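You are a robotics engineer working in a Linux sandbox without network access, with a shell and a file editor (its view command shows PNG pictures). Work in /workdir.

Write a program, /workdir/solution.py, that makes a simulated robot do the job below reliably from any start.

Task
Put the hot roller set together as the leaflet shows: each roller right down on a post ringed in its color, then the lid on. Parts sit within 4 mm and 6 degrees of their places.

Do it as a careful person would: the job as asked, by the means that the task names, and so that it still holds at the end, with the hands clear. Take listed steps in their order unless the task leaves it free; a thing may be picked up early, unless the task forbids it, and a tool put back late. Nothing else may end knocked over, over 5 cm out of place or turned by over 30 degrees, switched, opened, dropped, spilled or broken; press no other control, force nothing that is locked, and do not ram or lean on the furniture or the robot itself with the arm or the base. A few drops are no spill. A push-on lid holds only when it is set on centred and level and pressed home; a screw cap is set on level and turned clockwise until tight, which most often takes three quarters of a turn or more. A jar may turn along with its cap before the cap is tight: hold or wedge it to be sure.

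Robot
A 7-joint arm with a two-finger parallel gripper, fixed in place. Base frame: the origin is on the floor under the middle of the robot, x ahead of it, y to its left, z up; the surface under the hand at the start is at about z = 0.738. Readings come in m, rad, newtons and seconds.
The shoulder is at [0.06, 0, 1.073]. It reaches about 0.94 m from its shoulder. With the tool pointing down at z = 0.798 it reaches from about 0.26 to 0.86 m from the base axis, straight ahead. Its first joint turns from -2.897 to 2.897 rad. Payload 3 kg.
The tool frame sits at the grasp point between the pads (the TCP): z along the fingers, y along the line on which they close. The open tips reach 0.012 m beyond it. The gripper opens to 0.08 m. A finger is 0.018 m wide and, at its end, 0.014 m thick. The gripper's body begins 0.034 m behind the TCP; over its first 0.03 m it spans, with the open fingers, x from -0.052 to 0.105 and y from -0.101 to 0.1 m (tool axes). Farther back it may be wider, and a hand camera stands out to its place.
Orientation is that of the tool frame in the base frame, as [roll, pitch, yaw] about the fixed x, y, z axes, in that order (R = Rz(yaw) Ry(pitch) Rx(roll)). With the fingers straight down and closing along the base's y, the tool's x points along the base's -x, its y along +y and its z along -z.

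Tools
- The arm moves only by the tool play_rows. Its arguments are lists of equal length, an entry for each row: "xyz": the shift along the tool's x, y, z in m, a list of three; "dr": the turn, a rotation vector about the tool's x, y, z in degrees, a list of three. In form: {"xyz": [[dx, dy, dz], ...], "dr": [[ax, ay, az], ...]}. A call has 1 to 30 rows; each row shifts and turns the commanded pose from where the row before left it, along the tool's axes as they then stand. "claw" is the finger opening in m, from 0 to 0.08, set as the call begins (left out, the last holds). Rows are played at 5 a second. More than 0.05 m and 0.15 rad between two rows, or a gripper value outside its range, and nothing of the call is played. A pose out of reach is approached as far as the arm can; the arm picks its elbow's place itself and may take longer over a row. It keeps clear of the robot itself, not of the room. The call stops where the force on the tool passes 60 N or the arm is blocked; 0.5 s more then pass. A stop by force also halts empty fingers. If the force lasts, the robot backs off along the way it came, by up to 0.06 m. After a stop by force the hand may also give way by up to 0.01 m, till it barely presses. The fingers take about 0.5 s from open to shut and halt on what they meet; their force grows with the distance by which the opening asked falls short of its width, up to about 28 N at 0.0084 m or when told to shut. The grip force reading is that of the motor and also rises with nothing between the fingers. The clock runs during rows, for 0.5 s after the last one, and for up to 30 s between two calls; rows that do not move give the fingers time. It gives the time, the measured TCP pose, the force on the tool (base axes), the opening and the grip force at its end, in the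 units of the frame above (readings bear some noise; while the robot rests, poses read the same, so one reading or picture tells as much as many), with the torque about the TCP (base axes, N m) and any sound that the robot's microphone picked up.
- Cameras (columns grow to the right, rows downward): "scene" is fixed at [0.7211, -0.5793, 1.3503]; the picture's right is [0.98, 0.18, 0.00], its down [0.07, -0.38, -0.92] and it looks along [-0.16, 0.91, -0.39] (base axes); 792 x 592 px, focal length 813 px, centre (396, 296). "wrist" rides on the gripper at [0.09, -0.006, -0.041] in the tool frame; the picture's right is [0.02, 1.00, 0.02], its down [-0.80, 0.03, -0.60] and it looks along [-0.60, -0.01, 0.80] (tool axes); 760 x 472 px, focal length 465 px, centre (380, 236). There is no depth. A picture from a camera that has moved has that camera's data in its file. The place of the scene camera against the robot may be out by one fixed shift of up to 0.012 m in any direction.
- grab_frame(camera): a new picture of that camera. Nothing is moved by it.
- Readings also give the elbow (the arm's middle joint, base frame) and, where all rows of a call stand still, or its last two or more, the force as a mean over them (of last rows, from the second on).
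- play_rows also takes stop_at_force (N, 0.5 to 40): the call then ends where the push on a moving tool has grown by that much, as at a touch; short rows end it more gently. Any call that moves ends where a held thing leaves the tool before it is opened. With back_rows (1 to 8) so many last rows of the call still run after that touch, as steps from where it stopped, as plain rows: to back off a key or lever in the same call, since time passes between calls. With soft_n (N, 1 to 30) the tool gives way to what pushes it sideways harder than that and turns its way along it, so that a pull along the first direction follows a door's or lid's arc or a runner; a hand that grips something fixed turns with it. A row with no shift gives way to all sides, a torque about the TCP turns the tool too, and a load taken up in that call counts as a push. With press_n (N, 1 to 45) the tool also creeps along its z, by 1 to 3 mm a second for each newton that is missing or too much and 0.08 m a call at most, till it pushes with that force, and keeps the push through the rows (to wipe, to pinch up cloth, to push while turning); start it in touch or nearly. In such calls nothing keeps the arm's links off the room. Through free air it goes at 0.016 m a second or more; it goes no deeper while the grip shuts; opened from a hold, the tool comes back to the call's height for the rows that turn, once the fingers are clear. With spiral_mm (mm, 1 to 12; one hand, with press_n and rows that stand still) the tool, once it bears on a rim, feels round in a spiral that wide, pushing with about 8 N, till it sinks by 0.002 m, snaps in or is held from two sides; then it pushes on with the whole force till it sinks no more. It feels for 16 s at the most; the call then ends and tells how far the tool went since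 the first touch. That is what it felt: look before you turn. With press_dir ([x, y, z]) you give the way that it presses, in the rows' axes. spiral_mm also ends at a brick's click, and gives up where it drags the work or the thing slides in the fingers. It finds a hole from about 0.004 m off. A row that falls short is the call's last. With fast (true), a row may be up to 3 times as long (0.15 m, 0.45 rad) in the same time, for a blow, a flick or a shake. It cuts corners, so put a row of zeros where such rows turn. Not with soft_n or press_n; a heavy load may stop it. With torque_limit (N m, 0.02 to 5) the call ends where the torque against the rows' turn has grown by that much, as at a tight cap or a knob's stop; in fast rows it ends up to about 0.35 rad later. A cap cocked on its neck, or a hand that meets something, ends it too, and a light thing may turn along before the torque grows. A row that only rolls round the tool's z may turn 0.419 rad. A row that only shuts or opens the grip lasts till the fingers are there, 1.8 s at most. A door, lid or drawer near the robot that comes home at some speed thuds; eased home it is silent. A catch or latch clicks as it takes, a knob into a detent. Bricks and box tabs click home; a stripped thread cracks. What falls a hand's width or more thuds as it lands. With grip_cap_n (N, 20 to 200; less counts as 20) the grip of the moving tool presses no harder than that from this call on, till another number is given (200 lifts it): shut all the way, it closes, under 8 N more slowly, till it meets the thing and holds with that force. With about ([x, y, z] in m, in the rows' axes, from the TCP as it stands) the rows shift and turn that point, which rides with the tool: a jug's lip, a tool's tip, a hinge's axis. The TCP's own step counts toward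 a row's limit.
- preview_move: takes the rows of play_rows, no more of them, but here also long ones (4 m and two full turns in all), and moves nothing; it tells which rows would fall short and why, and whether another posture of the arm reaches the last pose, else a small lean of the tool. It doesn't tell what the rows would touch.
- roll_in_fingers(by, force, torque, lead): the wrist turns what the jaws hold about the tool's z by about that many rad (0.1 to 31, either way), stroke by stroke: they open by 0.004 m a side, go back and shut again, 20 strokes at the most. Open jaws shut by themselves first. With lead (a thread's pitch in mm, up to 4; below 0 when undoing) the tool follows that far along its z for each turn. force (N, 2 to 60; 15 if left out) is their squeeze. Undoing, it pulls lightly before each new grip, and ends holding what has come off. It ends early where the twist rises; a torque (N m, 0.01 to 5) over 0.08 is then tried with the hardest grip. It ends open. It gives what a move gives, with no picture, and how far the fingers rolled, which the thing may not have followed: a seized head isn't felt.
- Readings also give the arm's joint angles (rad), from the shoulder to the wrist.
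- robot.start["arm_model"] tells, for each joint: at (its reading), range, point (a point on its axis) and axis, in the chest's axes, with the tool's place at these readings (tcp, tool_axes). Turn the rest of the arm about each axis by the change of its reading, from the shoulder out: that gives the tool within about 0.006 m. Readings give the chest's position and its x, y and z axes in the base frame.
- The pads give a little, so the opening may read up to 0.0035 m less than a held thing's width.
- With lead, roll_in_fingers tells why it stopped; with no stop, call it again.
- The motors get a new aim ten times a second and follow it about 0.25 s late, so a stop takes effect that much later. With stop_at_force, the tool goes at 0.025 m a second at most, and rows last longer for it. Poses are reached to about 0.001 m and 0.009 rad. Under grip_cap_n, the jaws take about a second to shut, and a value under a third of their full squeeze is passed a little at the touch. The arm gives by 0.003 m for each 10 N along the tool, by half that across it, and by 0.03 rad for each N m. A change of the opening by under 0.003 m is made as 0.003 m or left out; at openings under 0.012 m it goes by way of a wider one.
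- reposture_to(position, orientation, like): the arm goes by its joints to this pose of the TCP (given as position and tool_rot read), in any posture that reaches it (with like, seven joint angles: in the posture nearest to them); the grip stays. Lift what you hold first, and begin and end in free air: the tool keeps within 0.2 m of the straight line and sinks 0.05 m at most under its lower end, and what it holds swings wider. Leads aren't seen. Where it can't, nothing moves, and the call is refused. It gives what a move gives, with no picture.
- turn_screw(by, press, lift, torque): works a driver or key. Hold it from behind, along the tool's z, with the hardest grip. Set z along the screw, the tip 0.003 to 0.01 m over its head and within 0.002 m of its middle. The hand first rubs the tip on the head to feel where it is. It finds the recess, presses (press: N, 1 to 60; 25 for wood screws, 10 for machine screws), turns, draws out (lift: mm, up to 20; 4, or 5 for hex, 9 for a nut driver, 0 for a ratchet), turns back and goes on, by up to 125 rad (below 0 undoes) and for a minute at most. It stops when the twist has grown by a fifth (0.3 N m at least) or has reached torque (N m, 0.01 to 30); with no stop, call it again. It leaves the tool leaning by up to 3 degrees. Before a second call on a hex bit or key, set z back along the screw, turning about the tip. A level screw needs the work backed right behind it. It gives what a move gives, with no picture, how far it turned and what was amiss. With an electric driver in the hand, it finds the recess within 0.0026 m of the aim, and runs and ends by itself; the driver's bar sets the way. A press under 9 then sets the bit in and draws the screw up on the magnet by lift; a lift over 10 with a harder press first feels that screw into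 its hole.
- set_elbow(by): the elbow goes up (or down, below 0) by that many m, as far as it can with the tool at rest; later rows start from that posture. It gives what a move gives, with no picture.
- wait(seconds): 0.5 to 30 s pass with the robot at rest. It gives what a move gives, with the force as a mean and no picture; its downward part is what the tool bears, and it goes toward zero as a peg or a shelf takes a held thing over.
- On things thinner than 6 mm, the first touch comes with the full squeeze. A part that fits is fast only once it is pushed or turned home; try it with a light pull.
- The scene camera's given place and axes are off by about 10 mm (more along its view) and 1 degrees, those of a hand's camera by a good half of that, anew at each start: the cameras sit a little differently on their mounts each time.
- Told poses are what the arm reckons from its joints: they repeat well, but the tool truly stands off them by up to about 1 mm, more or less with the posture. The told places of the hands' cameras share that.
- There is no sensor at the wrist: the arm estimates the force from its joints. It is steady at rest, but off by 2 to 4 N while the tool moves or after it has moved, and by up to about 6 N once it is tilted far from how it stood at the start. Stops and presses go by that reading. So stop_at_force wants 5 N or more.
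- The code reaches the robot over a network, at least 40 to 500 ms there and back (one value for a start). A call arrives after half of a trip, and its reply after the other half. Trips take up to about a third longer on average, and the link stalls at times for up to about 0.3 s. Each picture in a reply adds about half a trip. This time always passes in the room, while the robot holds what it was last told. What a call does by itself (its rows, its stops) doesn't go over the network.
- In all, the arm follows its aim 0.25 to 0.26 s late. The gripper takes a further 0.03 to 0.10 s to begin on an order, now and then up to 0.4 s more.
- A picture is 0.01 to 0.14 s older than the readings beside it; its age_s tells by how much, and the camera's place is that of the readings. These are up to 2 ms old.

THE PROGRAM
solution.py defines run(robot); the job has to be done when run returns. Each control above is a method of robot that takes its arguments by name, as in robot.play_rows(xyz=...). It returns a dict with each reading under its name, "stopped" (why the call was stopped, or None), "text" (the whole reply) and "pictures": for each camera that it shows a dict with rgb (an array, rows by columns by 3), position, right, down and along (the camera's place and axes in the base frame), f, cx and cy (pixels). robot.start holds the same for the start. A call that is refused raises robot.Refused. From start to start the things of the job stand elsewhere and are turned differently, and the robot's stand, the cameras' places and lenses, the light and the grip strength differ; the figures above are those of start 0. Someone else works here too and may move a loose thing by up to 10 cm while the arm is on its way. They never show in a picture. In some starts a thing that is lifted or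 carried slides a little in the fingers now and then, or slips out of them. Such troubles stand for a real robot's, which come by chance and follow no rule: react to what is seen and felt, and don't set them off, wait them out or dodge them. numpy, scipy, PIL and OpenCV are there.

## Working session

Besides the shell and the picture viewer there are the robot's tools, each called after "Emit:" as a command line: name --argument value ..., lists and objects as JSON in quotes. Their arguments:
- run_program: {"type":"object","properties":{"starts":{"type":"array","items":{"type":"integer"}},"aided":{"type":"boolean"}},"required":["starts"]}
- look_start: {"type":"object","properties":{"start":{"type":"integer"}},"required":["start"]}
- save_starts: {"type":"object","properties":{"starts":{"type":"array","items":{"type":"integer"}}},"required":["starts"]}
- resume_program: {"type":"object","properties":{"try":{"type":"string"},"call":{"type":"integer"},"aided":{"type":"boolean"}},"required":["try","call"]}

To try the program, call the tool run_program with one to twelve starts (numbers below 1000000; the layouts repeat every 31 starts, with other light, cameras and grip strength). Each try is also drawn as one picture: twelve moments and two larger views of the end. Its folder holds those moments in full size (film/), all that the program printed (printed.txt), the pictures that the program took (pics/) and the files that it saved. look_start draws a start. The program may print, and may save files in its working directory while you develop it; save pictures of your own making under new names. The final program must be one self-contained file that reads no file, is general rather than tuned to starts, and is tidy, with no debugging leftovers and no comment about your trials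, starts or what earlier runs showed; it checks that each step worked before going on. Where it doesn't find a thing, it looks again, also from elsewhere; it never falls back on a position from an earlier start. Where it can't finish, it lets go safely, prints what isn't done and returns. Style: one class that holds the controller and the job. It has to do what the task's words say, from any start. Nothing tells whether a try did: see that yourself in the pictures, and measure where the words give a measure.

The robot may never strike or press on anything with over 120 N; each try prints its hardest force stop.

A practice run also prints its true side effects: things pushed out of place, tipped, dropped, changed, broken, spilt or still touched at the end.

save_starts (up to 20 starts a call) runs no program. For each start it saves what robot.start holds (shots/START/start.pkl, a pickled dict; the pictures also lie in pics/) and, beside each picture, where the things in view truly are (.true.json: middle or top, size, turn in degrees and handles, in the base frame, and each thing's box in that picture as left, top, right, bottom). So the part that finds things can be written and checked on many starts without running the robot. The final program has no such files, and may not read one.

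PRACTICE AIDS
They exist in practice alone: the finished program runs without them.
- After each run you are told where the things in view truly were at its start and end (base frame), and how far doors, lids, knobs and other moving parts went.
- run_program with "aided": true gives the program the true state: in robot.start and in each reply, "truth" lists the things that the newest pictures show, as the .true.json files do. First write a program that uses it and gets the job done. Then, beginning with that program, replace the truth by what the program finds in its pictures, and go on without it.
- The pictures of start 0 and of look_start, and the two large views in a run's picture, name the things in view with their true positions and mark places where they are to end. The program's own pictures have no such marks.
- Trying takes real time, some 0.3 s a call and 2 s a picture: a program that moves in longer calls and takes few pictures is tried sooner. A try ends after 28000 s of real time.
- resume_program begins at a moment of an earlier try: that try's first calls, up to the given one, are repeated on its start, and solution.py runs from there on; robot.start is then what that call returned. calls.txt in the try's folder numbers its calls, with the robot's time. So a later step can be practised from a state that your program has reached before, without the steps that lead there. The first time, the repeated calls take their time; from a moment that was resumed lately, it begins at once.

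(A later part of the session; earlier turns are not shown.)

```bash
cd /workdir && ls dev runs && wc -l dev/p*.py && cat dev/p0_head.py dev/p1_vision.py
```

```text
dev:
aided.py
brief.sh
build.sh
cal.pkl
ed.py
geo.py
geo2.py
geo3.py
inj.py
lib.py
p0_head.py
p1_vision.py
p2_plan.py
p3_job.py
sheet.py
t1.py
t2.py
t3.py
t4.py
t5.py
t6.py
t7.py
t8.py
t9.py
wrap.py

runs:
003_start0
004_start10
004_start12
004_start9
005_start13
005_start14
005_start15
005_start17
005_start18
005_start20
005_start21
005_start22
005_start25
005_start3
005_start4
005_start6
006_start5
007_start0
008_start14
008_start17
008_start2
008_start21
008_start22
008_start7
009_start14
009_start22
010_start1
010_start11
010_start16
010_start8
011_start1
011_start16
011_start19
011_start8
012_start100
012_start101
012_start102
012_start103
012_start104
012_start105
012_start106
012_start107
012_start108
012_start109
012_start110
012_start111
   72 dev/p0_head.py
  646 dev/p1_vision.py
  148 dev/p2_plan.py
  487 dev/p3_job.py
 1353 total
"""Puts the hot roller set together: pink, teal and purple rollers on their posts, then the lid.

Lengths are in m, angles in rad. Sizes are those of the set at scale 1; its scale, all places
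and all heights are measured in the pictures of the hand's camera.
"""
from contextlib import suppress
from functools import partial
from itertools import combinations, product
from types import SimpleNamespace as Record

import cv2
import numpy as np
from scipy import ndimage
from scipy.optimize import least_squares
from scipy.spatial import KDTree
from scipy.spatial.transform import Rotation

UP = np.array([0.0, 0.0, 1.0])

# The set. The colours are listed in the order of the leaflet's steps.
COLOURS = ("pink", "teal", "purple")
HUE_RANGE = {"pink": (-32, 39), "teal": (145, 225), "purple": (41, 95)}  # degrees, log chroma
LEAST_TINT = 0.22
ROLLER_RADIUS = {"pink": 0.0131, "teal": 0.0160, "purple": 0.0194}
RING_RADIUS = {"pink": 0.0149, "teal": 0.01785, "purple": 0.02125}
POST_RADIUS = {"pink": 0.007, "teal": 0.010, "purple": 0.013}
POST_ALONG = {"pink": -0.0564, "teal": -0.0061, "purple": 0.0519}
POST_COLOURS = [colour for colour in COLOURS for _ in range(2)]
POST_PLACES = np.array([[POST_ALONG[c], y, 0.0] for c in COLOURS for y in (0.03, -0.03)])
ROLLER_HEIGHT = 0.062
ROLLER_WAIST = 0.0012  # the ribbed part is this much slimmer than the rims
POST_HEIGHT = 0.045
DECK_HEIGHT = 0.047
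LEDGE_HEIGHT = 0.039  # of the ledge round the deck, on which the lid rests
HEATER_HALF = np.array([0.090, 0.066, DECK_HEIGHT / 2])
LID_HALF = np.array([0.088, 0.064, 0.040])
KNOB_HALF = np.array([0.0248, 0.008, 0.0085])
KNOB_ROUNDING = 0.003
KNOB_HEIGHT = 0.0876  # of its middle over the lid's rim
IN_PLACE = 0.0035  # a part this near to its place counts as put together
BOARD_THICKNESS = 0.006
LEAFLET_BEHIND = 0.17  # the hand keeps out of the room behind the heater, where the leaflet leans
LEAFLET_SLOPE = 0.5

# The robot.
TABLE_Z = 0.738  # roughly; it only aims the first pictures
SHOULDER = np.array([0.06, 0.0, 1.073])
FINGERS_DOWN = np.diag([-1.0, 1.0, -1.0])
MAX_STRETCH = 0.705  # from the shoulder to the wrist
YAW_MIDDLE, YAW_RANGE = 0.8, 2.6  # the tool's yaw against the arm's direction
CAMERA_PLACE = np.array([0.088, 0.0, -0.044])
CAMERA_AIM = np.array([-0.52, 0.0, 0.854])
HAND_BOXES = np.array([  # lowest and highest corners in the tool frame, mirrored in y
    [[-0.024, 0.0, -0.060], [0.024, 0.104, -0.031]],
    [[-0.035, 0.0, -0.105], [0.035, 0.106, -0.050]],
    [[-0.054, 0.0, -0.085], [-0.025, 0.021, -0.038]],
    [[0.066, 0.0, -0.060], [0.106, 0.025, -0.041]],
    [[0.030, 0.0, -0.100], [0.118, 0.025, -0.055]],
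    [[-0.050, 0.0, -0.150], [0.050, 0.092, -0.105]],
    [[-0.080, 0.0, -0.330], [0.080, 0.080, -0.150]]])
FINGER_BOXES = np.array([  # likewise, with the fingers shut
    [[-0.009, 0.0, -0.012], [0.009, 0.015, 0.012]],
    [[-0.011, 0.0, -0.034], [0.011, 0.027, -0.012]]])
GRIP_BACK = 0.006  # the TCP stays this far short of the point that it grips
GRIP_PLAY = 0.012  # the fingers open this much wider than the thing
ROLLER_LEANS = np.radians([0, 180] + [sign * lean for sign in (1, -1)
                                      for lean in (10, 20, 30, 45, 60, 70, 90, 110, 135, 160)])
KNOB_LEANS = np.radians([0, 10, -10, 20, -20, 30, -30])
HOVER = 0.05  # height of the last look before a grip
TOUCH_FORCE = 8.0
MAX_ROUNDS = 45
MAX_FUTILE_ROUNDS = 6


# ---------------------------------------------------------------------------- geometry

def unit(vector):
    return vector / np.maximum(np.linalg.norm(vector, axis=-1, keepdims=True), 1e-12)


def wrapped(angle, period=2 * np.pi):
    return (angle + period / 2) % period - period / 2


def rotation(vector):
    return Rotation.from_rotvec(vector).as_matrix()


def swing(a, b):
    """The shortest turn from one direction to another, as a rotation vector."""
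    normal = np.cross(a, b)
    return unit(normal) * np.arctan2(np.linalg.norm(normal), a @ b)


def heading(vector):
    return np.arctan2(vector[1], vector[0])


def apart(a, b):
    """Level distance between two points."""
    return np.hypot(a[0] - b[0], a[1] - b[1])


def at_height(point, z):
    return np.array([point[0], point[1], z])


def circle(count):
    angles = np.linspace(0, 2 * np.pi, count, endpoint=False)
    return np.c_[np.cos(angles), np.sin(angles), np.zeros(count)]


def axes_about(axis):
    """A frame with the given z axis and a level y axis."""
    y = rotation(UP * heading(axis))[:, 1]
    return np.c_[np.cross(y, axis), y, axis]


def changed(record, **fields):
    return Record(**{**vars(record), **fields})


def raised(body, height):
    return changed(body, centre=body.centre + UP * height)


def placed(body, points):
    """Points given in a body's own frame, in the frame in which the body is given."""
    return body.centre + np.asarray(points) @ body.axes.T


def carried(frame, body):
    """A body given in a frame, in the frame in which that frame is given."""
    return changed(body, centre=placed(frame, body.centre), axes=frame.axes @ body.axes)


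def inverse(frame):
    return Record(centre=-frame.centre @ frame.axes, axes=frame.axes.T)


def make_roller(colour, scale, centre, axis=UP):
    """A roller; its z axis runs from the open end to the closed one."""
    radius, half = ROLLER_RADIUS[colour] * scale, ROLLER_HEIGHT * scale / 2
    profile = [(radius - 0.0006, -half), (radius, 0.001 - half),
               (radius, half - 0.0015), (radius - 0.001, half)]
    hull = np.vstack([circle(40) * r + UP * z for r, z in profile])
    return Record(colour=colour, centre=centre, axes=axes_about(axis), hull=hull,
                  half=np.array([radius, radius, half]))


def make_knob(scale, centre, yaw):
    """The lid's knob, which stands for the lid; its x axis runs along both."""
    half = KNOB_HALF * scale
    octant = unit(np.array(list(product(range(3), repeat=3))[1:], float))
    corner = half - KNOB_ROUNDING + KNOB_ROUNDING * octant
    hull = np.vstack([corner * signs for signs in product((-1, 1), repeat=3)])
    return Record(colour=None, centre=centre, axes=rotation(UP * yaw), hull=hull, half=half)


def end_of(body, sign):
    return body.centre + sign * body.half[2] * body.axes[:, 2]


def stands(roller):
    return roller.axes[2, 2] > 0.97


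def post_feet(heater):
    return placed(heater, POST_PLACES * heater.scale)


def seat_of(heater, post):
    """The roller as it sits right down on that post."""
    centre = post_feet(heater)[post] + UP * ROLLER_HEIGHT * heater.scale / 2
    return changed(make_roller(POST_COLOURS[post], heater.scale, centre), post=post)


def lid_seat(heater):
    """The knob as it stands with the lid on."""
    centre = heater.centre + UP * (LEDGE_HEIGHT - DECK_HEIGHT + KNOB_HEIGHT) * heater.scale
    return make_knob(heater.scale, centre, heading(heater.axes[:, 0]))


def twist(a, b):
    """The turn about the vertical that lays one body's x axis along another's, either way."""
    return wrapped(heading(b.axes[:, 0]) - heading(a.axes[:, 0]), np.pi)


def lid_is_on(heater, knob):
    seat = lid_seat(heater)
    return (np.linalg.norm(knob.centre - seat.centre) < IN_PLACE
            and abs(twist(knob, seat)) < 0.08 and knob.axes[2, 2] > np.cos(0.08))


def over_heater(heater, point):
    return (np.abs(placed(inverse(heater), point)) < HEATER_HALF * heater.scale)[:2].all()


# ---------------------------------------------------------------------------- pictures

def make_view(picture):
    """A picture with its camera, its whiteness and its tint in each of the rollers' colours."""
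    rgb = cv2.GaussianBlur(picture["rgb"].astype(np.float32), (0, 0), 0.8)
    logs = np.log(rgb + 8)
    red, blue = logs[..., 0] - logs[..., 1], logs[..., 2] - logs[..., 1]
    greyish = np.hypot(red, blue) <= max(0.3, np.percentile(np.hypot(red, blue), 20))
    red, blue = red - np.median(red[greyish]), blue - np.median(blue[greyish])
    chroma, hue = np.hypot(red, blue), np.degrees(np.arctan2(blue, red))
    glaring = (rgb[..., 0] > np.maximum(230, rgb[..., 2])) & (np.abs(hue - 60) < 40)
    hue[glaring] = 15  # pink looks purple where its red is clipped
    tint = {}
    for colour, (low, high) in HUE_RANGE.items():
        inside = (high - low) / 2 - np.abs(wrapped(hue - (low + high) / 2, 360))
        tint[colour] = chroma * np.clip(inside / 8 + 0.5, 0, 1)
    axes = Rotation.from_matrix(np.c_[picture["right"], picture["down"], picture["along"]])
    return Record(rgb=rgb, white=logs.min(axis=2), hue=hue, tint=tint,
                  free=np.ones(hue.shape, np.float32), eye=np.array(picture["position"], float),
                  axes=axes.as_matrix(), f=picture["f"],
                  middle=np.array([picture["cx"], picture["cy"]]) - 0.5)


def strictly_pink(view):
    """The view with orange reds, which pink only takes on in the shade, not counted as pink."""
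    return changed(view, tint={**view.tint, "pink": view.tint["pink"] * (view.hue > 6)})


def corrected(view, error):
    """The view with its camera shifted and turned, along the camera's own axes."""
    return changed(view, eye=view.eye + view.axes @ error[:3], axes=view.axes @ rotation(error[3:]))


def project(view, points):
    local = (points - view.eye) @ view.axes
    return local[..., :2] / np.maximum(local[..., 2:], 0.005) * view.f + view.middle


def rays(view, pixels):
    flat = (np.asarray(pixels) - view.middle) / view.f
    return unit(np.concatenate([flat, np.ones_like(flat[..., :1])], axis=-1) @ view.axes.T)


def on_plane(view, pixels, z):
    directions = rays(view, pixels)
    return view.eye + directions * (z - view.eye[2]) / np.minimum(directions[..., 2:], -0.02)


def sample(image, pixels):
    pixels = np.asarray(pixels)
    values = ndimage.map_coordinates(image, pixels.reshape(-1, 2).T[::-1], order=1)
    return values.reshape(pixels.shape[:-1])


def in_sight(view, points):
    return sample(view.free, project(view, points)) > 0.99


def level_grid(centre, reach, step):
    offsets = np.arange(-reach, reach + step / 2, step)
    x, y = np.meshgrid(offsets, offsets)
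    return centre + np.dstack([x, y, np.zeros_like(x)])


def warped(image, pixels):
    return cv2.remap(image, np.clip(pixels, -9, 9999).astype(np.float32), None, cv2.INTER_LINEAR)


def covered(view, points, margin=0):
    """Mask of the pixels within the outline of some points."""
    mask = np.zeros(view.free.shape, np.uint8)
    hull = cv2.convexHull(np.clip(project(view, points), -5000, 5000).round().astype(np.int32))
    cv2.fillConvexPoly(mask, hull, 1)
    if margin:
        cv2.polylines(mask, [hull], True, 1, 2 * margin)
    return mask > 0


def peaks(response, least, spacing, count):
    rows, columns = np.nonzero((response > least) & (response >= cv2.dilate(
        response, np.ones((spacing, spacing), np.uint8))))
    found = []
    for i in np.argsort(-response[rows, columns])[:20 * count]:
        if all(np.hypot(rows[i] - r, columns[i] - c) > spacing / 2 for r, c in found):
            found.append((rows[i], columns[i]))
    return found[:count]


def find_colours(view):
    """Roughly where on the table the three colours lie close together."""
    grid = level_grid(at_height(SHOULDER, TABLE_Z + DECK_HEIGHT), 1.0, 0.004)
    pixels = project(view, grid)
    density = np.linalg.norm(grid[..., :2] - SHOULDER[:2], axis=2) < 1.0
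    for tint in view.tint.values():
        tint = cv2.morphologyEx(tint, cv2.MORPH_TOPHAT, np.ones((51, 51), np.uint8))
        tint = cv2.morphologyEx(tint, cv2.MORPH_OPEN, np.ones((7, 7), np.uint8))
        density = density * cv2.GaussianBlur(np.float32(warped(tint, pixels) > 0.3), (0, 0), 20)
    return [grid[peak] for peak in peaks(density, 1e-9, 101, 1)]


def find_dots(view, centre, reach):
    """The white dots of roller tops near a point and at its height, as (colour, place)."""
    grid = level_grid(centre, reach, 0.001)
    white = warped(view.white, project(view, grid))
    around = cv2.circle(np.zeros((17, 17), np.uint8), (8, 8), 8, 1)
    dots = []
    for peak in peaks(cv2.blur(white, (3, 3)) - cv2.dilate(white, around), 0.06, 15, 60):
        patch = level_grid(grid[peak], 0.008, 0.0004)
        patch = patch[np.linalg.norm(patch - grid[peak], axis=2) < 0.008]
        values = sample(view.white, project(view, patch))
        low, high = np.percentile(values, [25, 95])
        weights = np.clip((values - low) / (high - low + 1e-6) - 0.35, 1e-9, 0.3)
        place = np.average(patch, axis=0, weights=weights)
        face = place + circle(16) * 0.009
        tints = {c: sample(view.tint[c], project(view, face)) for c in COLOURS}
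        if in_sight(view, face).all() and np.percentile(sum(tints.values()), 15) > 0.06:
            front = unit(at_height(view.eye - place, 0))
            below = place - np.outer(np.linspace(0.008, 0.03, 8), UP)
            sides = {c: sample(view.tint[c], project(view, below + front * ROLLER_RADIUS[c]))
                     for c in COLOURS}
            dots.append((max(COLOURS, key=lambda c: tints[c].mean() + 0.5 * sides[c].mean()), place))
    return dots


def find_rings(view, centre, reach):
    """Thin coloured rings near a point and at its height, as (colour, place)."""
    grid = level_grid(centre, reach, 0.001)
    pixels = project(view, grid)
    distance = np.hypot(*np.mgrid[-29:30, -29:30])
    rings = []
    for colour in COLOURS:
        lines = cv2.morphologyEx(warped(view.tint[colour] * view.free, pixels), cv2.MORPH_TOPHAT,
                                 cv2.getStructuringElement(cv2.MORPH_ELLIPSE, (9, 9)))
        response = np.zeros_like(lines)
        for size in (0.95, 1.0, 1.05):
            off = np.abs(distance - RING_RADIUS[colour] * size * 1000)
            on, beside = off < 1.2, np.abs(off - 4.5) < 1.2
            kernel = on / on.sum() - beside / beside.sum()
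            response = np.maximum(response, cv2.filter2D(np.minimum(lines, 0.25), -1, kernel))
        rings += [(colour, grid[peak]) for peak in peaks(response, 0.055, 25, 4)]
    return rings


def match_heater(marks, scale, z):
    """The heater on whose posts most of the marks lie, colour by colour; None under four."""
< truncated lines 424-524 >
...eros(3 * len(views))]
    for loss in ("linear", "soft_l1"):
        x = least_squares(misfit, x, x_scale="jac", loss=loss, f_scale=2, max_nfev=30).x
    error, heater, shifts = unpacked(x)
    return error, heater, np.linalg.norm(shifts, axis=1).max()


def outline(view, body, count=90):
    """Points spread along a body's outline, and the outward directions in the picture."""
    points = placed(body, body.hull)
    pixels = project(view, points)
    order = cv2.convexHull(pixels.astype(np.float32), returnPoints=False).ravel()
    order = np.r_[order, order[0]]
    sides = np.diff(pixels[order], axis=0)
    way = np.r_[0, np.cumsum(np.linalg.norm(np.diff(points[order], axis=0), axis=1))]
    stops = (np.arange(count) + 0.5) / count * way[-1]
    spread = np.column_stack([np.interp(stops, way, column) for column in points[order].T])
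    normals = unit(sides[np.searchsorted(way, stops) - 1][:, ::-1] * [1, -1])
    outward = project(view, spread) - pixels.mean(axis=0)
    normals *= np.sign((normals * outward).sum(axis=1, keepdims=True))
    if body.colour:
        local = (spread - body.centre) @ body.axes
        ribbed = np.abs(local[:, 2] + 0.001) < body.half[2] - 0.008
        local[ribbed, :2] *= 1 - ROLLER_WAIST / body.half[0]
        spread = placed(body, local)
    return spread, normals


def find_edges(view, body, span):
    """For the outline's points in sight: how many pixels further out the edge is, and if any."""
    points, normals = outline(view, body)
    steps = np.arange(-span - 3, span + 3.1, 0.5)
    lines = project(view, points)[:, None] + steps[:, None] * normals[:, None]
    bands = lines + np.array([-1.5, 0, 1.5])[:, None, None, None] * normals[:, None, ::-1] * [1, -1]
    rgb = np.stack([sample(view.rgb[..., k], bands).mean(axis=0) for k in range(3)], axis=-1)
    strength = np.linalg.norm(rgb[:, 7:-5] - rgb[:, 5:-7], axis=2)
    free = sample(view.free, lines) > 0.99
    weight = (free[:, :-12] & free[:, 12:]) * np.exp(-0.7 * (steps[6:-6] / span) ** 2)
    if body.colour:
        tint = sample(view.tint[body.colour], bands).mean(axis=0)
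        weight = weight * np.clip((tint[:, :-12] - 2 * tint[:, 12:]) / 0.2, 0.3 * (span < 7), 1)
    before, here, after = strength[:, :-2], strength[:, 1:-1], strength[:, 2:]
    score = np.sqrt(here) * weight[:, 1:-1] * ((here >= before) & (here > after) & (here > 2))
    best = np.arange(len(points)), score.argmax(axis=1)
    bend = np.minimum((before - 2 * here + after)[best], -1e-6)
    offsets = steps[7:-7][best[1]] + np.clip(0.25 * (before - after)[best] / bend, -0.5, 0.5)
    seen = free[:, len(steps) // 2]
    return points[seen], normals[seen], offsets[seen], score[best][seen] > 0.6


def fit_outline(views, body, slack, spans=(12, 8, 5, 3, 3), pivot=None):
    """Moves a body onto its edges in the views. Gives it and the share of its outline found.

    slack tells how far it may well be off: along its own axes, and about them at the pivot.
    """
    pivot = body.centre if pivot is None else pivot
    stiffness = np.diag(1 / np.square(slack))
    x, fitted = np.zeros(6), body
    for span in spans:
        rows, offsets = [], []
        for view in views:
            points, normals, offset, found = find_edges(view, fitted, span)
            motions = [np.broadcast_to(axis, points.shape) for axis in body.axes.T]
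            motions += [np.cross(axis, points - pivot - body.axes @ x[:3]) for axis in body.axes.T]
            flow = (project(view, points + 1e-5 * np.array(motions)) - project(view, points)) / 1e-5
            rows.append((flow * normals).sum(axis=2).T[found])
            offsets.append(offset[found])
        rows, offsets, step = np.vstack(rows), np.concatenate(offsets), np.zeros(6)
        for width in np.geomspace(span, span / 4, 6):
            weights = 0.15 / (1 + ((offsets - rows @ step) / width) ** 2) ** 2
            step = np.linalg.solve(rows.T * weights @ rows + stiffness,
                                   rows.T * weights @ offsets - stiffness @ x)
        x += step
        turn = rotation(body.axes @ x[3:])
        fitted = changed(body, centre=pivot + body.axes @ x[:3] + turn @ (body.centre - pivot),
                         axes=turn @ body.axes)
    edges = [find_edges(view, fitted, 3)[2:] for view in views]
    hits = np.concatenate([found & (np.abs(offset) < 2) for offset, found in edges])
    return fitted, hits.sum() / max(len(hits), 25 * len(views))


def tinted_shares(views, roller):
    """The shares of a roller's area, and of a band round it, that show its colour."""
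    counts, hull = np.zeros((2, 2)), placed(roller, roller.hull)
    for view in views:
        band = covered(view, hull, 8) & ~covered(view, hull, 3)
        for count, area in zip(counts, (covered(view, hull), band)):
            tints = view.tint[roller.colour][area & (view.free > 0)]
            count += (tints > LEAST_TINT).sum(), len(tints)
    return counts[:, 0] / np.maximum(counts[:, 1], 1)


def is_there(views, body, share):
    """Whether a fitted body shows enough of its outline and, if a roller, of its colour."""
    if share <= 0.62 or not body.colour:
        return share > 0.62
    inside, around = tinted_shares(views, body)
    return inside > 0.55 and around < 0.5


def confirm(view, body):
    """The body as a close view shows it; None if it has gone from its place."""
    upright = np.abs(body.axes[2])
    fitted, share = fit_outline([view], body, np.r_[0.004 - 0.002 * upright, 1e-4 + 0.05 * upright])
    if not is_there([view], fitted, share) or apart(fitted.centre, body.centre) > 0.005:
        return None
    return fitted if body.colour else body  # the knob is known better from its two views


def find_slide(view, body, tool):
    """A held body where it now is, if it has plainly slid in the fingers; else None."""
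    across = np.abs(tool.axes[:, 1] @ body.axes)
    slack = np.r_[0.001 + 0.006 * np.abs(body.axes[2]), 0.005 + 0.015 * across]
    fitted, share = fit_outline([view], body, slack, (40, 25, 12, 6, 3, 3), tool.centre)
    before, after = placed(body, body.hull), placed(fitted, fitted.hull)
    shifts = np.linalg.norm(np.cross(after - before, unit(before - view.eye)), axis=1)
    shifts = shifts[in_sight(view, before)]
    unmoved = fit_outline([view], body, slack / 4, (6, 3, 3), tool.centre)[1]
    return fitted if len(shifts) and shifts.mean() > 0.0018 and share > unmoved + 0.1 else None


def find_standing(view, centre, reach, scale):
    """The rollers that stand, dot up, near a point of the surface."""
    height = ROLLER_HEIGHT * scale
    rollers = []
    for colour, dot in find_dots(view, centre + UP * height, reach):
        guess = make_roller(colour, scale, dot - UP * height / 2)
        roller, share = fit_outline([view], guess, [0.006] * 3 + [1e-4] * 3, spans=(6, 4, 3))
        top = on_plane(view, project(view, dot), end_of(roller, 1)[2])
        if (apart(top, roller.centre) < 0.002 and abs(top[2] - dot[2]) < 0.014
                and is_there([view], roller, share)):
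            rollers.append(changed(roller, centre=top - UP * height / 2))
    return rollers


def crossing(view_a, point_a, view_b, point_b):
    """Where the sight lines through two points pass each other, and by what distance."""
    a, b = unit(point_a - view_a.eye), unit(point_b - view_b.eye)
    s, t = np.linalg.lstsq(np.c_[a, -b], view_b.eye - view_a.eye, rcond=None)[0]
    on_a, on_b = view_a.eye + s * a, view_b.eye + t * b
    return (on_a + on_b) / 2, np.linalg.norm(on_a - on_b)


def without(view, bodies):
    """The view with what these bodies cover left out."""
    free = view.free.copy()
    for body in bodies:
        free[covered(view, placed(body, body.hull), 4)] = 0
    return changed(view, free=free)


def is_seated(views, seat, others):
    """Whether the views show a roller right at a seat, which other rollers may partly hide."""
    views = [without(view, [other for other in others
                            if apart(other.centre, view.eye) < apart(seat.centre, view.eye) - 0.001])
             for view in views]
    fits = [fit_outline(views, raised(seat, height), [0.003] * 3 + [1e-4] * 3, (8, 5, 3))
            for height in (0.0, 0.006, 0.012)]
    roller, share = max(fits, key=lambda fit: fit[1])
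    return is_there(views, roller, share) and np.linalg.norm(roller.centre - seat.centre) < IN_PLACE


def find_patches(view, colour, centre, reach):
    """Patches of a roller's colour and about its size, near a point and at its height."""
    grid = level_grid(centre, reach, 0.002)
    mask = np.uint8(warped(view.tint[colour] * view.free, project(view, grid)) > LEAST_TINT)
    for operation, size in ((cv2.MORPH_TOPHAT, 41), (cv2.MORPH_OPEN, 7)):
        disc = cv2.getStructuringElement(cv2.MORPH_ELLIPSE, (size, size))
        mask = cv2.morphologyEx(mask, operation, disc)
    labels, count = ndimage.label(mask)
    patches = [grid[labels == label + 1] for label in range(count)]
    area = 2 * ROLLER_RADIUS[colour] * ROLLER_HEIGHT / 0.002 ** 2
    return [patch.mean(axis=0) for patch in patches if 0.25 < len(patch) / area < 4.5]


def closed_end_vote(views, roller):
    """Above 0 where the roller's z end shows a pale dot, or its other end a dark hole."""
    vote = 0.0
    for view, sign in product(views, (1, -1)):
        middle, round_it = end_of(roller, sign), circle(16) @ roller.axes.T
        facing = sign * roller.axes[:, 2] @ unit(view.eye - middle)
        if facing > 0.2 and in_sight(view, middle + round_it * 0.003).all():
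            inner, outer = (sample(view.white, project(view, middle + round_it * radius))
                            for radius in (0.0025, roller.half[0] - 0.0035))
            contrast = np.percentile(inner, 70) - np.median(outer)
            vote += sign * facing ** 2 * np.clip(contrast - 0.1, -0.5, 0.5)
    return vote


def guess_fallen(views, colour, near, centres, scale):
    """Rollers in all positions, each at the centre where it fits the colour best; best first."""
    images = [np.float32(np.where(view.tint[colour] > LEAST_TINT, view.free, -view.free)[::3, ::3])
              for view in views]
    pixels = [project(view, centres) / 3 for view in views]
    guesses = []
    for axis in [UP, *circle(24)[:12], *unit(circle(16) + 0.5 * UP), *unit(circle(10) + 1.5 * UP)]:
        roller, score = make_roller(colour, scale, near, axis), 0
        hull = placed(roller, roller.hull)
        for view, image, at in zip(views, images, pixels):
            window = changed(view, free=np.ones((81, 81)), f=view.f / 3,
                             middle=40 - (project(view, near) - view.middle) / 3)
            inside = covered(window, hull)
            band = covered(window, hull, 4) & ~inside
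            kernel = inside / inside.sum() - 0.7 * band / max(band.sum(), 1)
            score = score + warped(cv2.filter2D(image, -1, kernel), at)
        guesses.append((score.max(), changed(roller, centre=centres.reshape(-1, 3)[score.argmax()])))
    return [roller for _, roller in sorted(guesses, key=lambda guess: -guess[0])]


def fit_fallen(views, colour, place, scale):
    """A roller in any position near a place, from views all round it; None if none is there.

    Which of its ends is the closed one is left open.
    """
    centres = np.vstack([level_grid(place + UP * z, 0.068, 0.004)
                         for z in np.arange(-0.016, 0.11, 0.005)])
    near = guess_fallen(views, colour, place, centres, scale)[0].centre
    best, best_score = None, 0.0
    for guess in guess_fallen(views, colour, near, centres, scale)[:5]:
        roller, share = fit_outline(views, guess, [0.01] * 3 + [0.3, 0.3, 1e-4],
                                    (15, 12, 8, 5, 3, 3))
        inside, around = tinted_shares(views, roller)
        if is_there(views, roller, share) and share + inside - around > best_score:
            best, best_score = roller, share + inside - around
    return best


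def find_bars(view, centre, reach, scale):
    """Pale bars like the knob's top near a point and at its height, as (contrast, place, yaw)."""
    grid = level_grid(centre, reach, 0.002)
    pixels = project(view, grid)
    pale = cv2.morphologyEx(warped(view.white, pixels), cv2.MORPH_OPEN, np.ones((4, 4), np.uint8))
    pale = cv2.morphologyEx(pale, cv2.MORPH_TOPHAT,
                            cv2.getStructuringElement(cv2.MORPH_ELLIPSE, (23, 23)))
    pale = cv2.GaussianBlur(pale * warped(view.free, pixels), (0, 0), 4)
    length, width, depth = KNOB_HALF * scale
    frames = Rotation.from_rotvec(np.outer(np.arange(18) * np.pi / 18, UP)).as_matrix()
    row = np.linspace(-1, 1, 5)
    face = np.array([[x * (length - 0.004), y * (width - 0.0035), 0] for x in row for y in (-1, 1)])
    sides = [np.c_[row * (length - 0.005), [s * (width + 0.003)] * 5, 0 * row] for s in (-1, 1)]
    sides += [np.c_[[s * (length + 0.003)] * 5, row * (width - 0.004), 0 * row] for s in (-1, 1)]
    face = np.einsum("aij,pj->api", frames, face)
    sides = np.einsum("aij,spj->aspi", frames, np.array(sides))
    bars = []
    for peak in peaks(pale, 0.04, 11, 25):
        places = level_grid(grid[peak], 0.012, 0.002).reshape(-1, 1, 1, 3)
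        facing = sides.mean(axis=2) @ (view.eye - grid[peak]) > 0
        beside = places[:, None] + sides - facing[..., None, None] * UP * 2 * depth
        inner = sample(view.white, project(view, places + face))
        outer = sample(view.white, project(view, beside))
        outer = np.where(outer > 0, outer, 9).mean(axis=-1)
        steps = np.clip(inner.min(axis=-1)[..., None] - outer, -0.3, 0.4)
        score = steps.min(axis=-1) + steps.mean(axis=-1) - 2 * inner.std(axis=-1)
        i, j = np.unravel_index(score.argmax(), score.shape)
        top = project(view, places[i, 0] + face[j])
        if score[i, j] > 0.1 and sum(sample(view.tint[c], top).mean() for c in COLOURS) < 0.25:
            bars.append((score[i, j], places[i].ravel(), j * np.pi / 18))
    return sorted(bars, key=lambda bar: -bar[0])


def fit_knob(views, sightings, scale):
    """The knob from the bars that were seen in each of the views; None if no two agree."""
    best, best_share = None, 0.76
    for a, b in product(range(len(views)), repeat=2):
        for (_, place_a, yaw_a), (_, place_b, yaw_b) in product(sightings[a], sightings[b]):
            top, miss = crossing(views[a], place_a, views[b], place_b)
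            turn = wrapped(yaw_b - yaw_a, np.pi)
            if a < b and miss < 0.007 and abs(turn) < 0.5 and abs(top[2] - place_a[2]) < 0.05:
                guess = make_knob(scale, top - UP * KNOB_HALF[2] * scale, yaw_a + turn / 2)
                for lean, bonus in ((0.003, 0.06), (0.3, 0.0)):
                    knob, share = fit_outline(views, guess, [0.005] * 3 + [lean, lean, 0.2],
                                              spans=(8, 8, 6, 4, 3, 3))
                    if share + bonus > best_share:
                        best, best_share = knob, share + bonus
    return best
```

```bash
cd /workdir && cat dev/p2_plan.py dev/wrap.py dev/inj.py dev/build.sh dev/brief.sh dev/lib.py
```

```text
# ---------------------------------------------------------------------------- poses and grips

def pointing(yaw, tilt=0.0):
    """Tool axes with the fingers down, tilted towards the yaw, and the camera behind them."""
    return rotation(UP * yaw) @ rotation([0, -tilt, 0]) @ FINGERS_DOWN


def attitude(pose):
    """The tool's two leans and its yaw, the yaw within the turn that the wrist allows."""
    lean = swing(-UP, pose.axes[:, 2])
    middle = heading(pose.centre - SHOULDER) + YAW_MIDDLE
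    yaw = middle + wrapped(heading(-rotation(-lean) @ pose.axes[:, 0]) - middle)
    return rotation(-UP * yaw) @ lean + UP * yaw


def stretch(pose):
    """How far the wrist is from the shoulder."""
    along = pose.axes[:, 2]
    flange = pose.centre - 0.207 * along - SHOULDER
    return np.linalg.norm(flange - 0.088 * unit(flange - along * (flange @ along)))


def path(start, goal, step=0.035, turn=0.13):
    """Poses on the straight way to a goal, a step or a turn apart."""
    first, last = attitude(start), attitude(goal)
    angle = np.linalg.norm((last - first)[:2]) + abs((last - first)[2])
    count = int(max(np.linalg.norm(goal.centre - start.centre) / step, angle / turn)) + 2
    return [Record(centre=centre, axes=rotation(UP * yaw) @ rotation([x, y, 0]) @ FINGERS_DOWN)
            for centre, (x, y, yaw) in zip(np.linspace(start.centre, goal.centre, count)[1:],
                                           np.linspace(first, last, count)[1:])]


def rows_of(poses):
    steps = [carried(inverse(a), b) for a, b in zip(poses, poses[1:])]
    turns = Rotation.from_matrix([step.axes for step in steps]).as_rotvec()
    return {"xyz": [step.centre.tolist() for step in steps], "dr": np.degrees(turns).tolist()}


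def view_pose(target, distance, turn, tilt, obstacles):
    """A tool pose from which the camera faces a target, turned off the arm's direction.

    It is swung back about the target as far as the arm's reach and the obstacles call for.
    """
    bearing = rotation(UP * heading(target - SHOULDER))
    for back in np.arange(0, 0.8, 0.04):
        axes = bearing @ rotation([0, -back, 0]) @ pointing(turn, tilt)
        pose = Record(centre=target - axes @ (CAMERA_PLACE + distance * CAMERA_AIM), axes=axes)
        if stretch(pose) < MAX_STRETCH - 0.005 and clearance(pose, HAND_BOXES, obstacles) > 0.015:
            break
    return pose


def box_surface(half):
    """Points on the faces of a box about the origin."""
    points = np.array(list(product(*(np.linspace(-h, h, int(h / 0.005) + 2) for h in half))))
    return points[(np.abs(points) >= np.array(half) - 1e-9).any(axis=1)]


def rod_surface(radius, half):
    """Points on the wall and the axis of an upright cylinder about the origin."""
    section = np.vstack([circle(16) * radius, np.zeros(3)])
    return np.vstack([section + UP * z for z in np.linspace(-half, half, 7)])


def surface(body):
    """Points on a roller, or on a knob and the lid under it."""
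    if body.colour:
        return placed(body, rod_surface(body.half[0], body.half[2]))
    half = LID_HALF * body.half[0] / KNOB_HALF[0]
    lid = box_surface(half) - UP * (half[2] + body.half[2])
    return placed(body, np.vstack([lid, box_surface(body.half)]))


def heater_surface(heater):
    posts = [place + UP * POST_HEIGHT / 2 + rod_surface(POST_RADIUS[colour], POST_HEIGHT / 2)
             for colour, place in zip(POST_COLOURS, POST_PLACES)]
    base = box_surface(HEATER_HALF) - UP * HEATER_HALF[2]
    return placed(heater, np.vstack([base, *posts]) * heater.scale)


def leaflet_surface(site):
    return placed(site, [[x, LEAFLET_BEHIND + LEAFLET_SLOPE * z, z - DECK_HEIGHT]
                         for x in np.arange(-0.3, 0.3, 0.015) for z in np.arange(0, 0.28, 0.015)])


def depth_of(axes, boxes):
    """How far boxes of the hand reach below the TCP."""
    down = -axes[2]
    return (boxes * [down[0], abs(down[1]), down[2]]).max(axis=1).sum(axis=1).max()


def clearance(pose, boxes, points):
    """The least gap between boxes of the hand and some points."""
    local = (points - pose.centre) @ pose.axes
    local[:, 1] = np.abs(local[:, 1])
    local = local[(local < [0.14, 0.13, 0.035]).all(axis=1) & (local[:, 0] > -0.1), None]
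    return np.maximum(boxes[:, 0] - local, local - boxes[:, 1]).max(axis=2).min(initial=0.02)


def grip_kinds(body):
    """Ways to hold a body, as (tool axes in it, height of the grip in it, width, drawback)."""
    length, width, height = 2 * body.half
    if not body.colour:
        return [(pointing(yaw, lean), 0.008 * abs(np.sin(lean)), across, drawback)
                for yaw, across, drawback in ((0, width, 0), (np.pi / 2, length, 0.5))
                for lean in KNOB_LEANS]
    by_wall = [(pointing(0, lean), share * height, width, drawback)
               for share, drawback in ((0.14, 0), (0.29, 0.1), (-0.25, 0.2)) for lean in ROLLER_LEANS]
    by_ends = [(rotation([sign * np.pi / 2, 0, 0]), 0, height, 0.5) for sign in (1, -1)]
    return by_wall + by_ends


def grips(body, obstacles, floor, least_gap=0.001):
    """Tool poses that hold a body within reach and clear of the obstacles, the best first.

    Grips of one kind hold it alike, so it can be taken by one and set down by another.
    """
    itself = surface(body)
    floor = min(floor, itself[:, 2].min())
    spins = [body.axes @ rotation(UP * heading(way)) for way in circle(24 if body.colour else 2)]
    found = []
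    for (kind, (axes, height, width, drawback)), spin in product(enumerate(grip_kinds(body)), spins):
        axes = spin @ axes
        if axes[2, 2] > -0.3 or abs(axes[2, 1]) > 0.6:
            continue
        grip = Record(centre=placed(body, UP * height) - GRIP_BACK * axes[:, 2], axes=axes,
                      body=body, kind=kind, width=width)
        boxes = np.vstack([HAND_BOXES, FINGER_BOXES + [0, (width + GRIP_PLAY) / 2, 0]])
        if grip.centre[2] - depth_of(axes, boxes) < floor or stretch(grip) > MAX_STRETCH:
            continue
        gap = clearance(grip, boxes, obstacles)
        if gap > least_gap and clearance(grip, HAND_BOXES, itself) > 0:
            yaw = attitude(grip)[2] - heading(grip.centre - SHOULDER)
            if abs(yaw - YAW_MIDDLE) < YAW_RANGE:
                grip.cost = (drawback + 2 * (1 + axes[2, 2]) + abs(axes[2, 1]) + 0.02 * abs(yaw)
                             + 1.5 * np.exp(-gap / 0.004))
                found.append(grip)
    return sorted(found, key=lambda grip: grip.cost)


def aimed(pose, held, goal):
    """The tool pose nearest to the given one that brings a held body to its goal."""
    axes = rotation(swing(pose.axes @ held.axes[:, 2], goal.axes[:, 2])) @ pose.axes
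    if not goal.colour:
        axes = rotation(UP * twist(changed(held, axes=axes @ held.axes), goal)) @ axes
    return changed(pose, centre=goal.centre - axes @ held.centre, axes=axes)


# ======== DEV WRAPPER
import pickle as _pk, time as _tm, traceback as _tb, builtins as _bi
_f=open('out.txt','w')
def _log(*a): _f.write(' '.join(map(str,a))+'\n'); _f.flush()
def print(*a): _log('PRINT',*a)
np.set_printoptions(precision=1,suppress=True,linewidth=200)
INJECT=None
class _Proxy:
    def __init__(s,r): s.r=r; s.start=r.start; s.Refused=r.Refused; s.n=0; s.pics=[]; s.last=r.start; s.job=None; s.npre=0
    def grab_frame(s,**k):
        s.n+=1; r=s.r.grab_frame(**k); p=dict(r['pictures'][k['camera']]); p['rgb']=cv2.imencode('.png',p['rgb'])[1]
        s.pics.append((s.n,k['camera'],{q:s.last[q] for q in('position','tool_rot','width','joint angles','elbow')},p,r.get('truth'),list(_stack))); return r
    def preview_move(s,**k):
        s.n+=1; r=s.r.preview_move(**k)
        if 'every row is in reach' not in r['text']: _log('    preview',s.n,r['text'][:200].replace('\n',' '))
        return r
    def reposture_to(s,**k):
        s.n+=1; b=s.last
        try: r=s.last=s.r.reposture_to(**k)
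        except s.Refused as e: _log('    call reposture refused',e); raise
        _log('    reposture',s.n,b['joint angles'],r['joint angles'],'%.1f'%(r['time']-b['time']),r['stopped'],(np.array(r['position'])-b['position'])*1000); return r
    def play_rows(s,**k):
        if INJECT: k=INJECT(s,k) or k
        s.n+=1; r=s.last=s.r.play_rows(**k)
        ex={q:v for q,v in r.items() if q not in ['stopped','text','time','position','tool_rot','contact_force','ft_torque','width','gripper_force','joint angles','elbow',"joints allow a turn about the tool's z of",'chest position','chest axes','truth','pictures'] and 'mean' not in q and 'stopped' not in q}
        if ex or (r['stopped'] and 'as much as was asked' not in r['stopped']): _log('    call',s.n,r['time'],(r['stopped'] or '')[11:48],r['width'],ex or '',_stack,s.job.site and placed(inverse(s.job.site),r['position'])*1000)
        return r
_stack=[]
def _show(j,x):
    loc=lambda p:(placed(inverse(j.site),p)+UP*DECK_HEIGHT*j.scale)*1000 if j.site else p*1000
    if isinstance(x,Record):
        if hasattr(x,'kind'):
            a=attitude(x); return 'grip k%d %s lean %s psi %.0f cost %.2f'%(x.kind,loc(x.centre),np.degrees(a[:2]),np.degrees(a[2]-heading(x.centre-SHOULDER)),getattr(x,'cost',0))
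        if hasattr(x,'colour'): return '%s %s'%(x.colour or 'knob',loc(x.centre))+('' if x.axes[2,2]>.9999 else ' axis %s'%(j.site.axes.T@x.axes[:,2]*100))+('' if x.colour else ' yaw %.1f'%np.degrees(twist(j.heater,x)))
        if hasattr(x,'scale'): return 'heater %s yaw %.1f s %.3f'%(x.centre*1000,np.degrees(heading(x.axes[:,0])),x.scale)
        return '.'
    if isinstance(x,(list,tuple)): return '; '.join(_show(j,y) for y in x)
    if isinstance(x,float): return '%.1f'%(x*1000)
    return str(x)
def _hold(j,a,r,b):
    o='' if b is j.held else 'SLID %s %s'%((j.held.centre-b.centre)*1000,np.degrees(swing(b.axes[:,2],j.held.axes[:,2])))
    T=[x for x in j.robot.pics[-1][4] or [] if (b.colour or 'lid') in x['name']]
    if T:
        x=min(T,key=lambda x:np.linalg.norm(x['centre']-j.tool.centre)); c=placed(b,UP*(0 if b.colour else -.0396*j.scale)); e=(placed(inverse(j.tool),x['centre'])-c)*1000
        if o or abs(e).max()>2.5 or 2<x['tilt']<80: o+=' TRUE %s tilt %s'%(e,x['tilt'])
    return o or None
def _trace(name,f):
    m=getattr(HotRollerJob,name)
    def w(j,*a,**k):
        _stack.append(name); before=j.held
        try: r=m(j,*a,**k)
        finally: _stack.pop()
        o=f(j,a,r,before)
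        if o is not None: _log('%d/p%d t%.0f'%(j.robot.n,len(j.robot.pics)-1,j.robot.last['time']),name,_show(j,o))
        return r
    setattr(HotRollerJob,name,w)
for _n,_g in dict(measure_site=lambda j,a,r,b:[j.heater,str(j.camera_error*1000)],locate_heater=lambda j,a,r,b:j.heater,check_posts=lambda j,a,r,b:[str(j.filled),j.heater],
    locate_rollers=lambda j,a,r,b:j.loose,inspect=lambda j,a,r,b:[a[0],str(placed(inverse(j.site),a[1])*1000)],locate_lid=lambda j,a,r,b:[j.knob,j.lid_on],sight_knob=lambda j,a,r,b:[r],plan=lambda j,a,r,b:[r],
    lower=lambda j,a,r,b:[r,str(j.robot.last['contact_force'])],pick=lambda j,a,r,b:[str(j.held.centre*1000),j.width],check_hold=_hold,
    set_down=lambda j,a,r,b:'',put_on_heater=lambda j,a,r,b:None,travel=lambda j,a,r,b:None).items(): _trace(_n,_g)
def run(robot):
    p=_Proxy(robot); j=p.job=HotRollerJob(p); t=_tm.process_time()
    try: j.run()
    except Exception: _log(_tb.format_exc()); raise
    finally:
        _log('cpu %.0f time %.0f calls %d pics %d'%(_tm.process_time()-t,p.last['time'],p.n,len(p.pics)))
        _pk.dump((j.camera_error,j.site,p.pics),open('log.pkl','wb'))
_rng=None; _left=3; SEED=0; PROB=.45
def INJECT(s,k):
    global _rng,_left
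    if _rng is None: _rng=np.random.default_rng(int(s.start['position'][0]*1e4+s.start['position'][2]*1e7)+SEED)
    j=s.job
    if j.held and _left and _stack[-2:]==['put_on_heater','travel'] and len(k['xyz'])>9 and _rng.random()<PROB:
        _left-=1; n=int(_rng.integers(3,len(k['xyz'])-1))
        r=s.r.play_rows(xyz=k['xyz'][:n],dr=(np.array(k['dr'][:n])+np.r_[_rng.normal(0,6,2),0]/n*(np.abs(k['dr'][:n]).max()<6)).tolist())
        _log('INJ drop',j.held.colour,n,len(k['xyz']),placed(inverse(j.site),r['position'])*1000)
        s.r.play_rows(xyz=[np.r_[_rng.normal(0,.008,2),0].tolist()]*3,dr=[[0,0,0]]*3,claw=min(j.width+.015,.08)); s.n+=2
        return dict(xyz=[[0,0,0]],dr=[[0,0,0]],claw=0.)
#!/bin/bash
cd /workdir; cat dev/p[0-9]_*.py "$@" > solution.py; python3 -m py_compile solution.py && wc -l solution.py
#!/bin/bash
for d in /workdir/runs/$1_*; do echo "== $(basename $d) $(tail -1 $d/out.txt) $(grep -c 'PRINT Done' $d/out.txt)"; grep -E 'PRINT (S|N)|SLID|TRUE|    call|preview|knob None|Error' $d/out.txt | grep -v slipped | uniq | cut -c1-150 | head -${2:-8}; done
import pickle,glob,sys,time
sys.path.insert(0,'/workdir/dev')
from sheet import sheet
for _p in sorted(glob.glob('/workdir/dev/p[0-9]_*.py')): exec(compile(open(_p).read(),_p,'exec'))
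np.set_printoptions(precision=1,suppress=True,linewidth=200)
def mkview(l,r):
    v=make_view(r['pictures']['wrist']); v.tool=Record(centre=np.array(l['position']),axes=Rotation.from_euler('xyz',l['tool_rot']).as_matrix()); v.width=l['width']; v.truth=r.get('truth'); return v
def mask(v):
    for s in(-1,1):
        pts=np.array([[x,s*(v.width/2+y),z] for x in(-.011,.011) for y,z in((-.001,.013),(.016,.013),(-.001,-.034),(.03,-.034))])
        v.free[covered(v,placed(v.tool,pts),4)]=0
    return v
def draw(v,bodies,crop=None):
    im=v.rgb[...,::-1].clip(0,255).astype(np.uint8).copy(); k=1;o=np.zeros(2)
    if crop:
        c=project(v,bodies[0].centre); k=300/crop; o=c-crop/2
        im=cv2.warpAffine(im,np.array([[k,0,-o[0]*k],[0,k,-o[1]*k]]),(300,300),flags=cv2.INTER_CUBIC)
    for b,col in zip(bodies,[(0,255,255),(0,0,255)]+[(0,255,0)]*9):
        for u in (project(v,outline(v,b)[0])-o)*k: cv2.circle(im,tuple(int(round(x)) for x in np.clip(u,-999,2000)),1 if not crop else 0,col,-1)
    return im
def load(run):
    err,site,P=pickle.load(open(f'/workdir/runs/{run}/log.pkl','rb'))
    def get(i):
        n,cam,l,p,tr,st=P[i]; p=dict(p,rgb=cv2.imdecode(p['rgb'],1)); v=mask(corrected(mkview(l,dict(pictures=dict(wrist=p),truth=tr)),err)); v.stack=st; return v
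    return site,get,P
```

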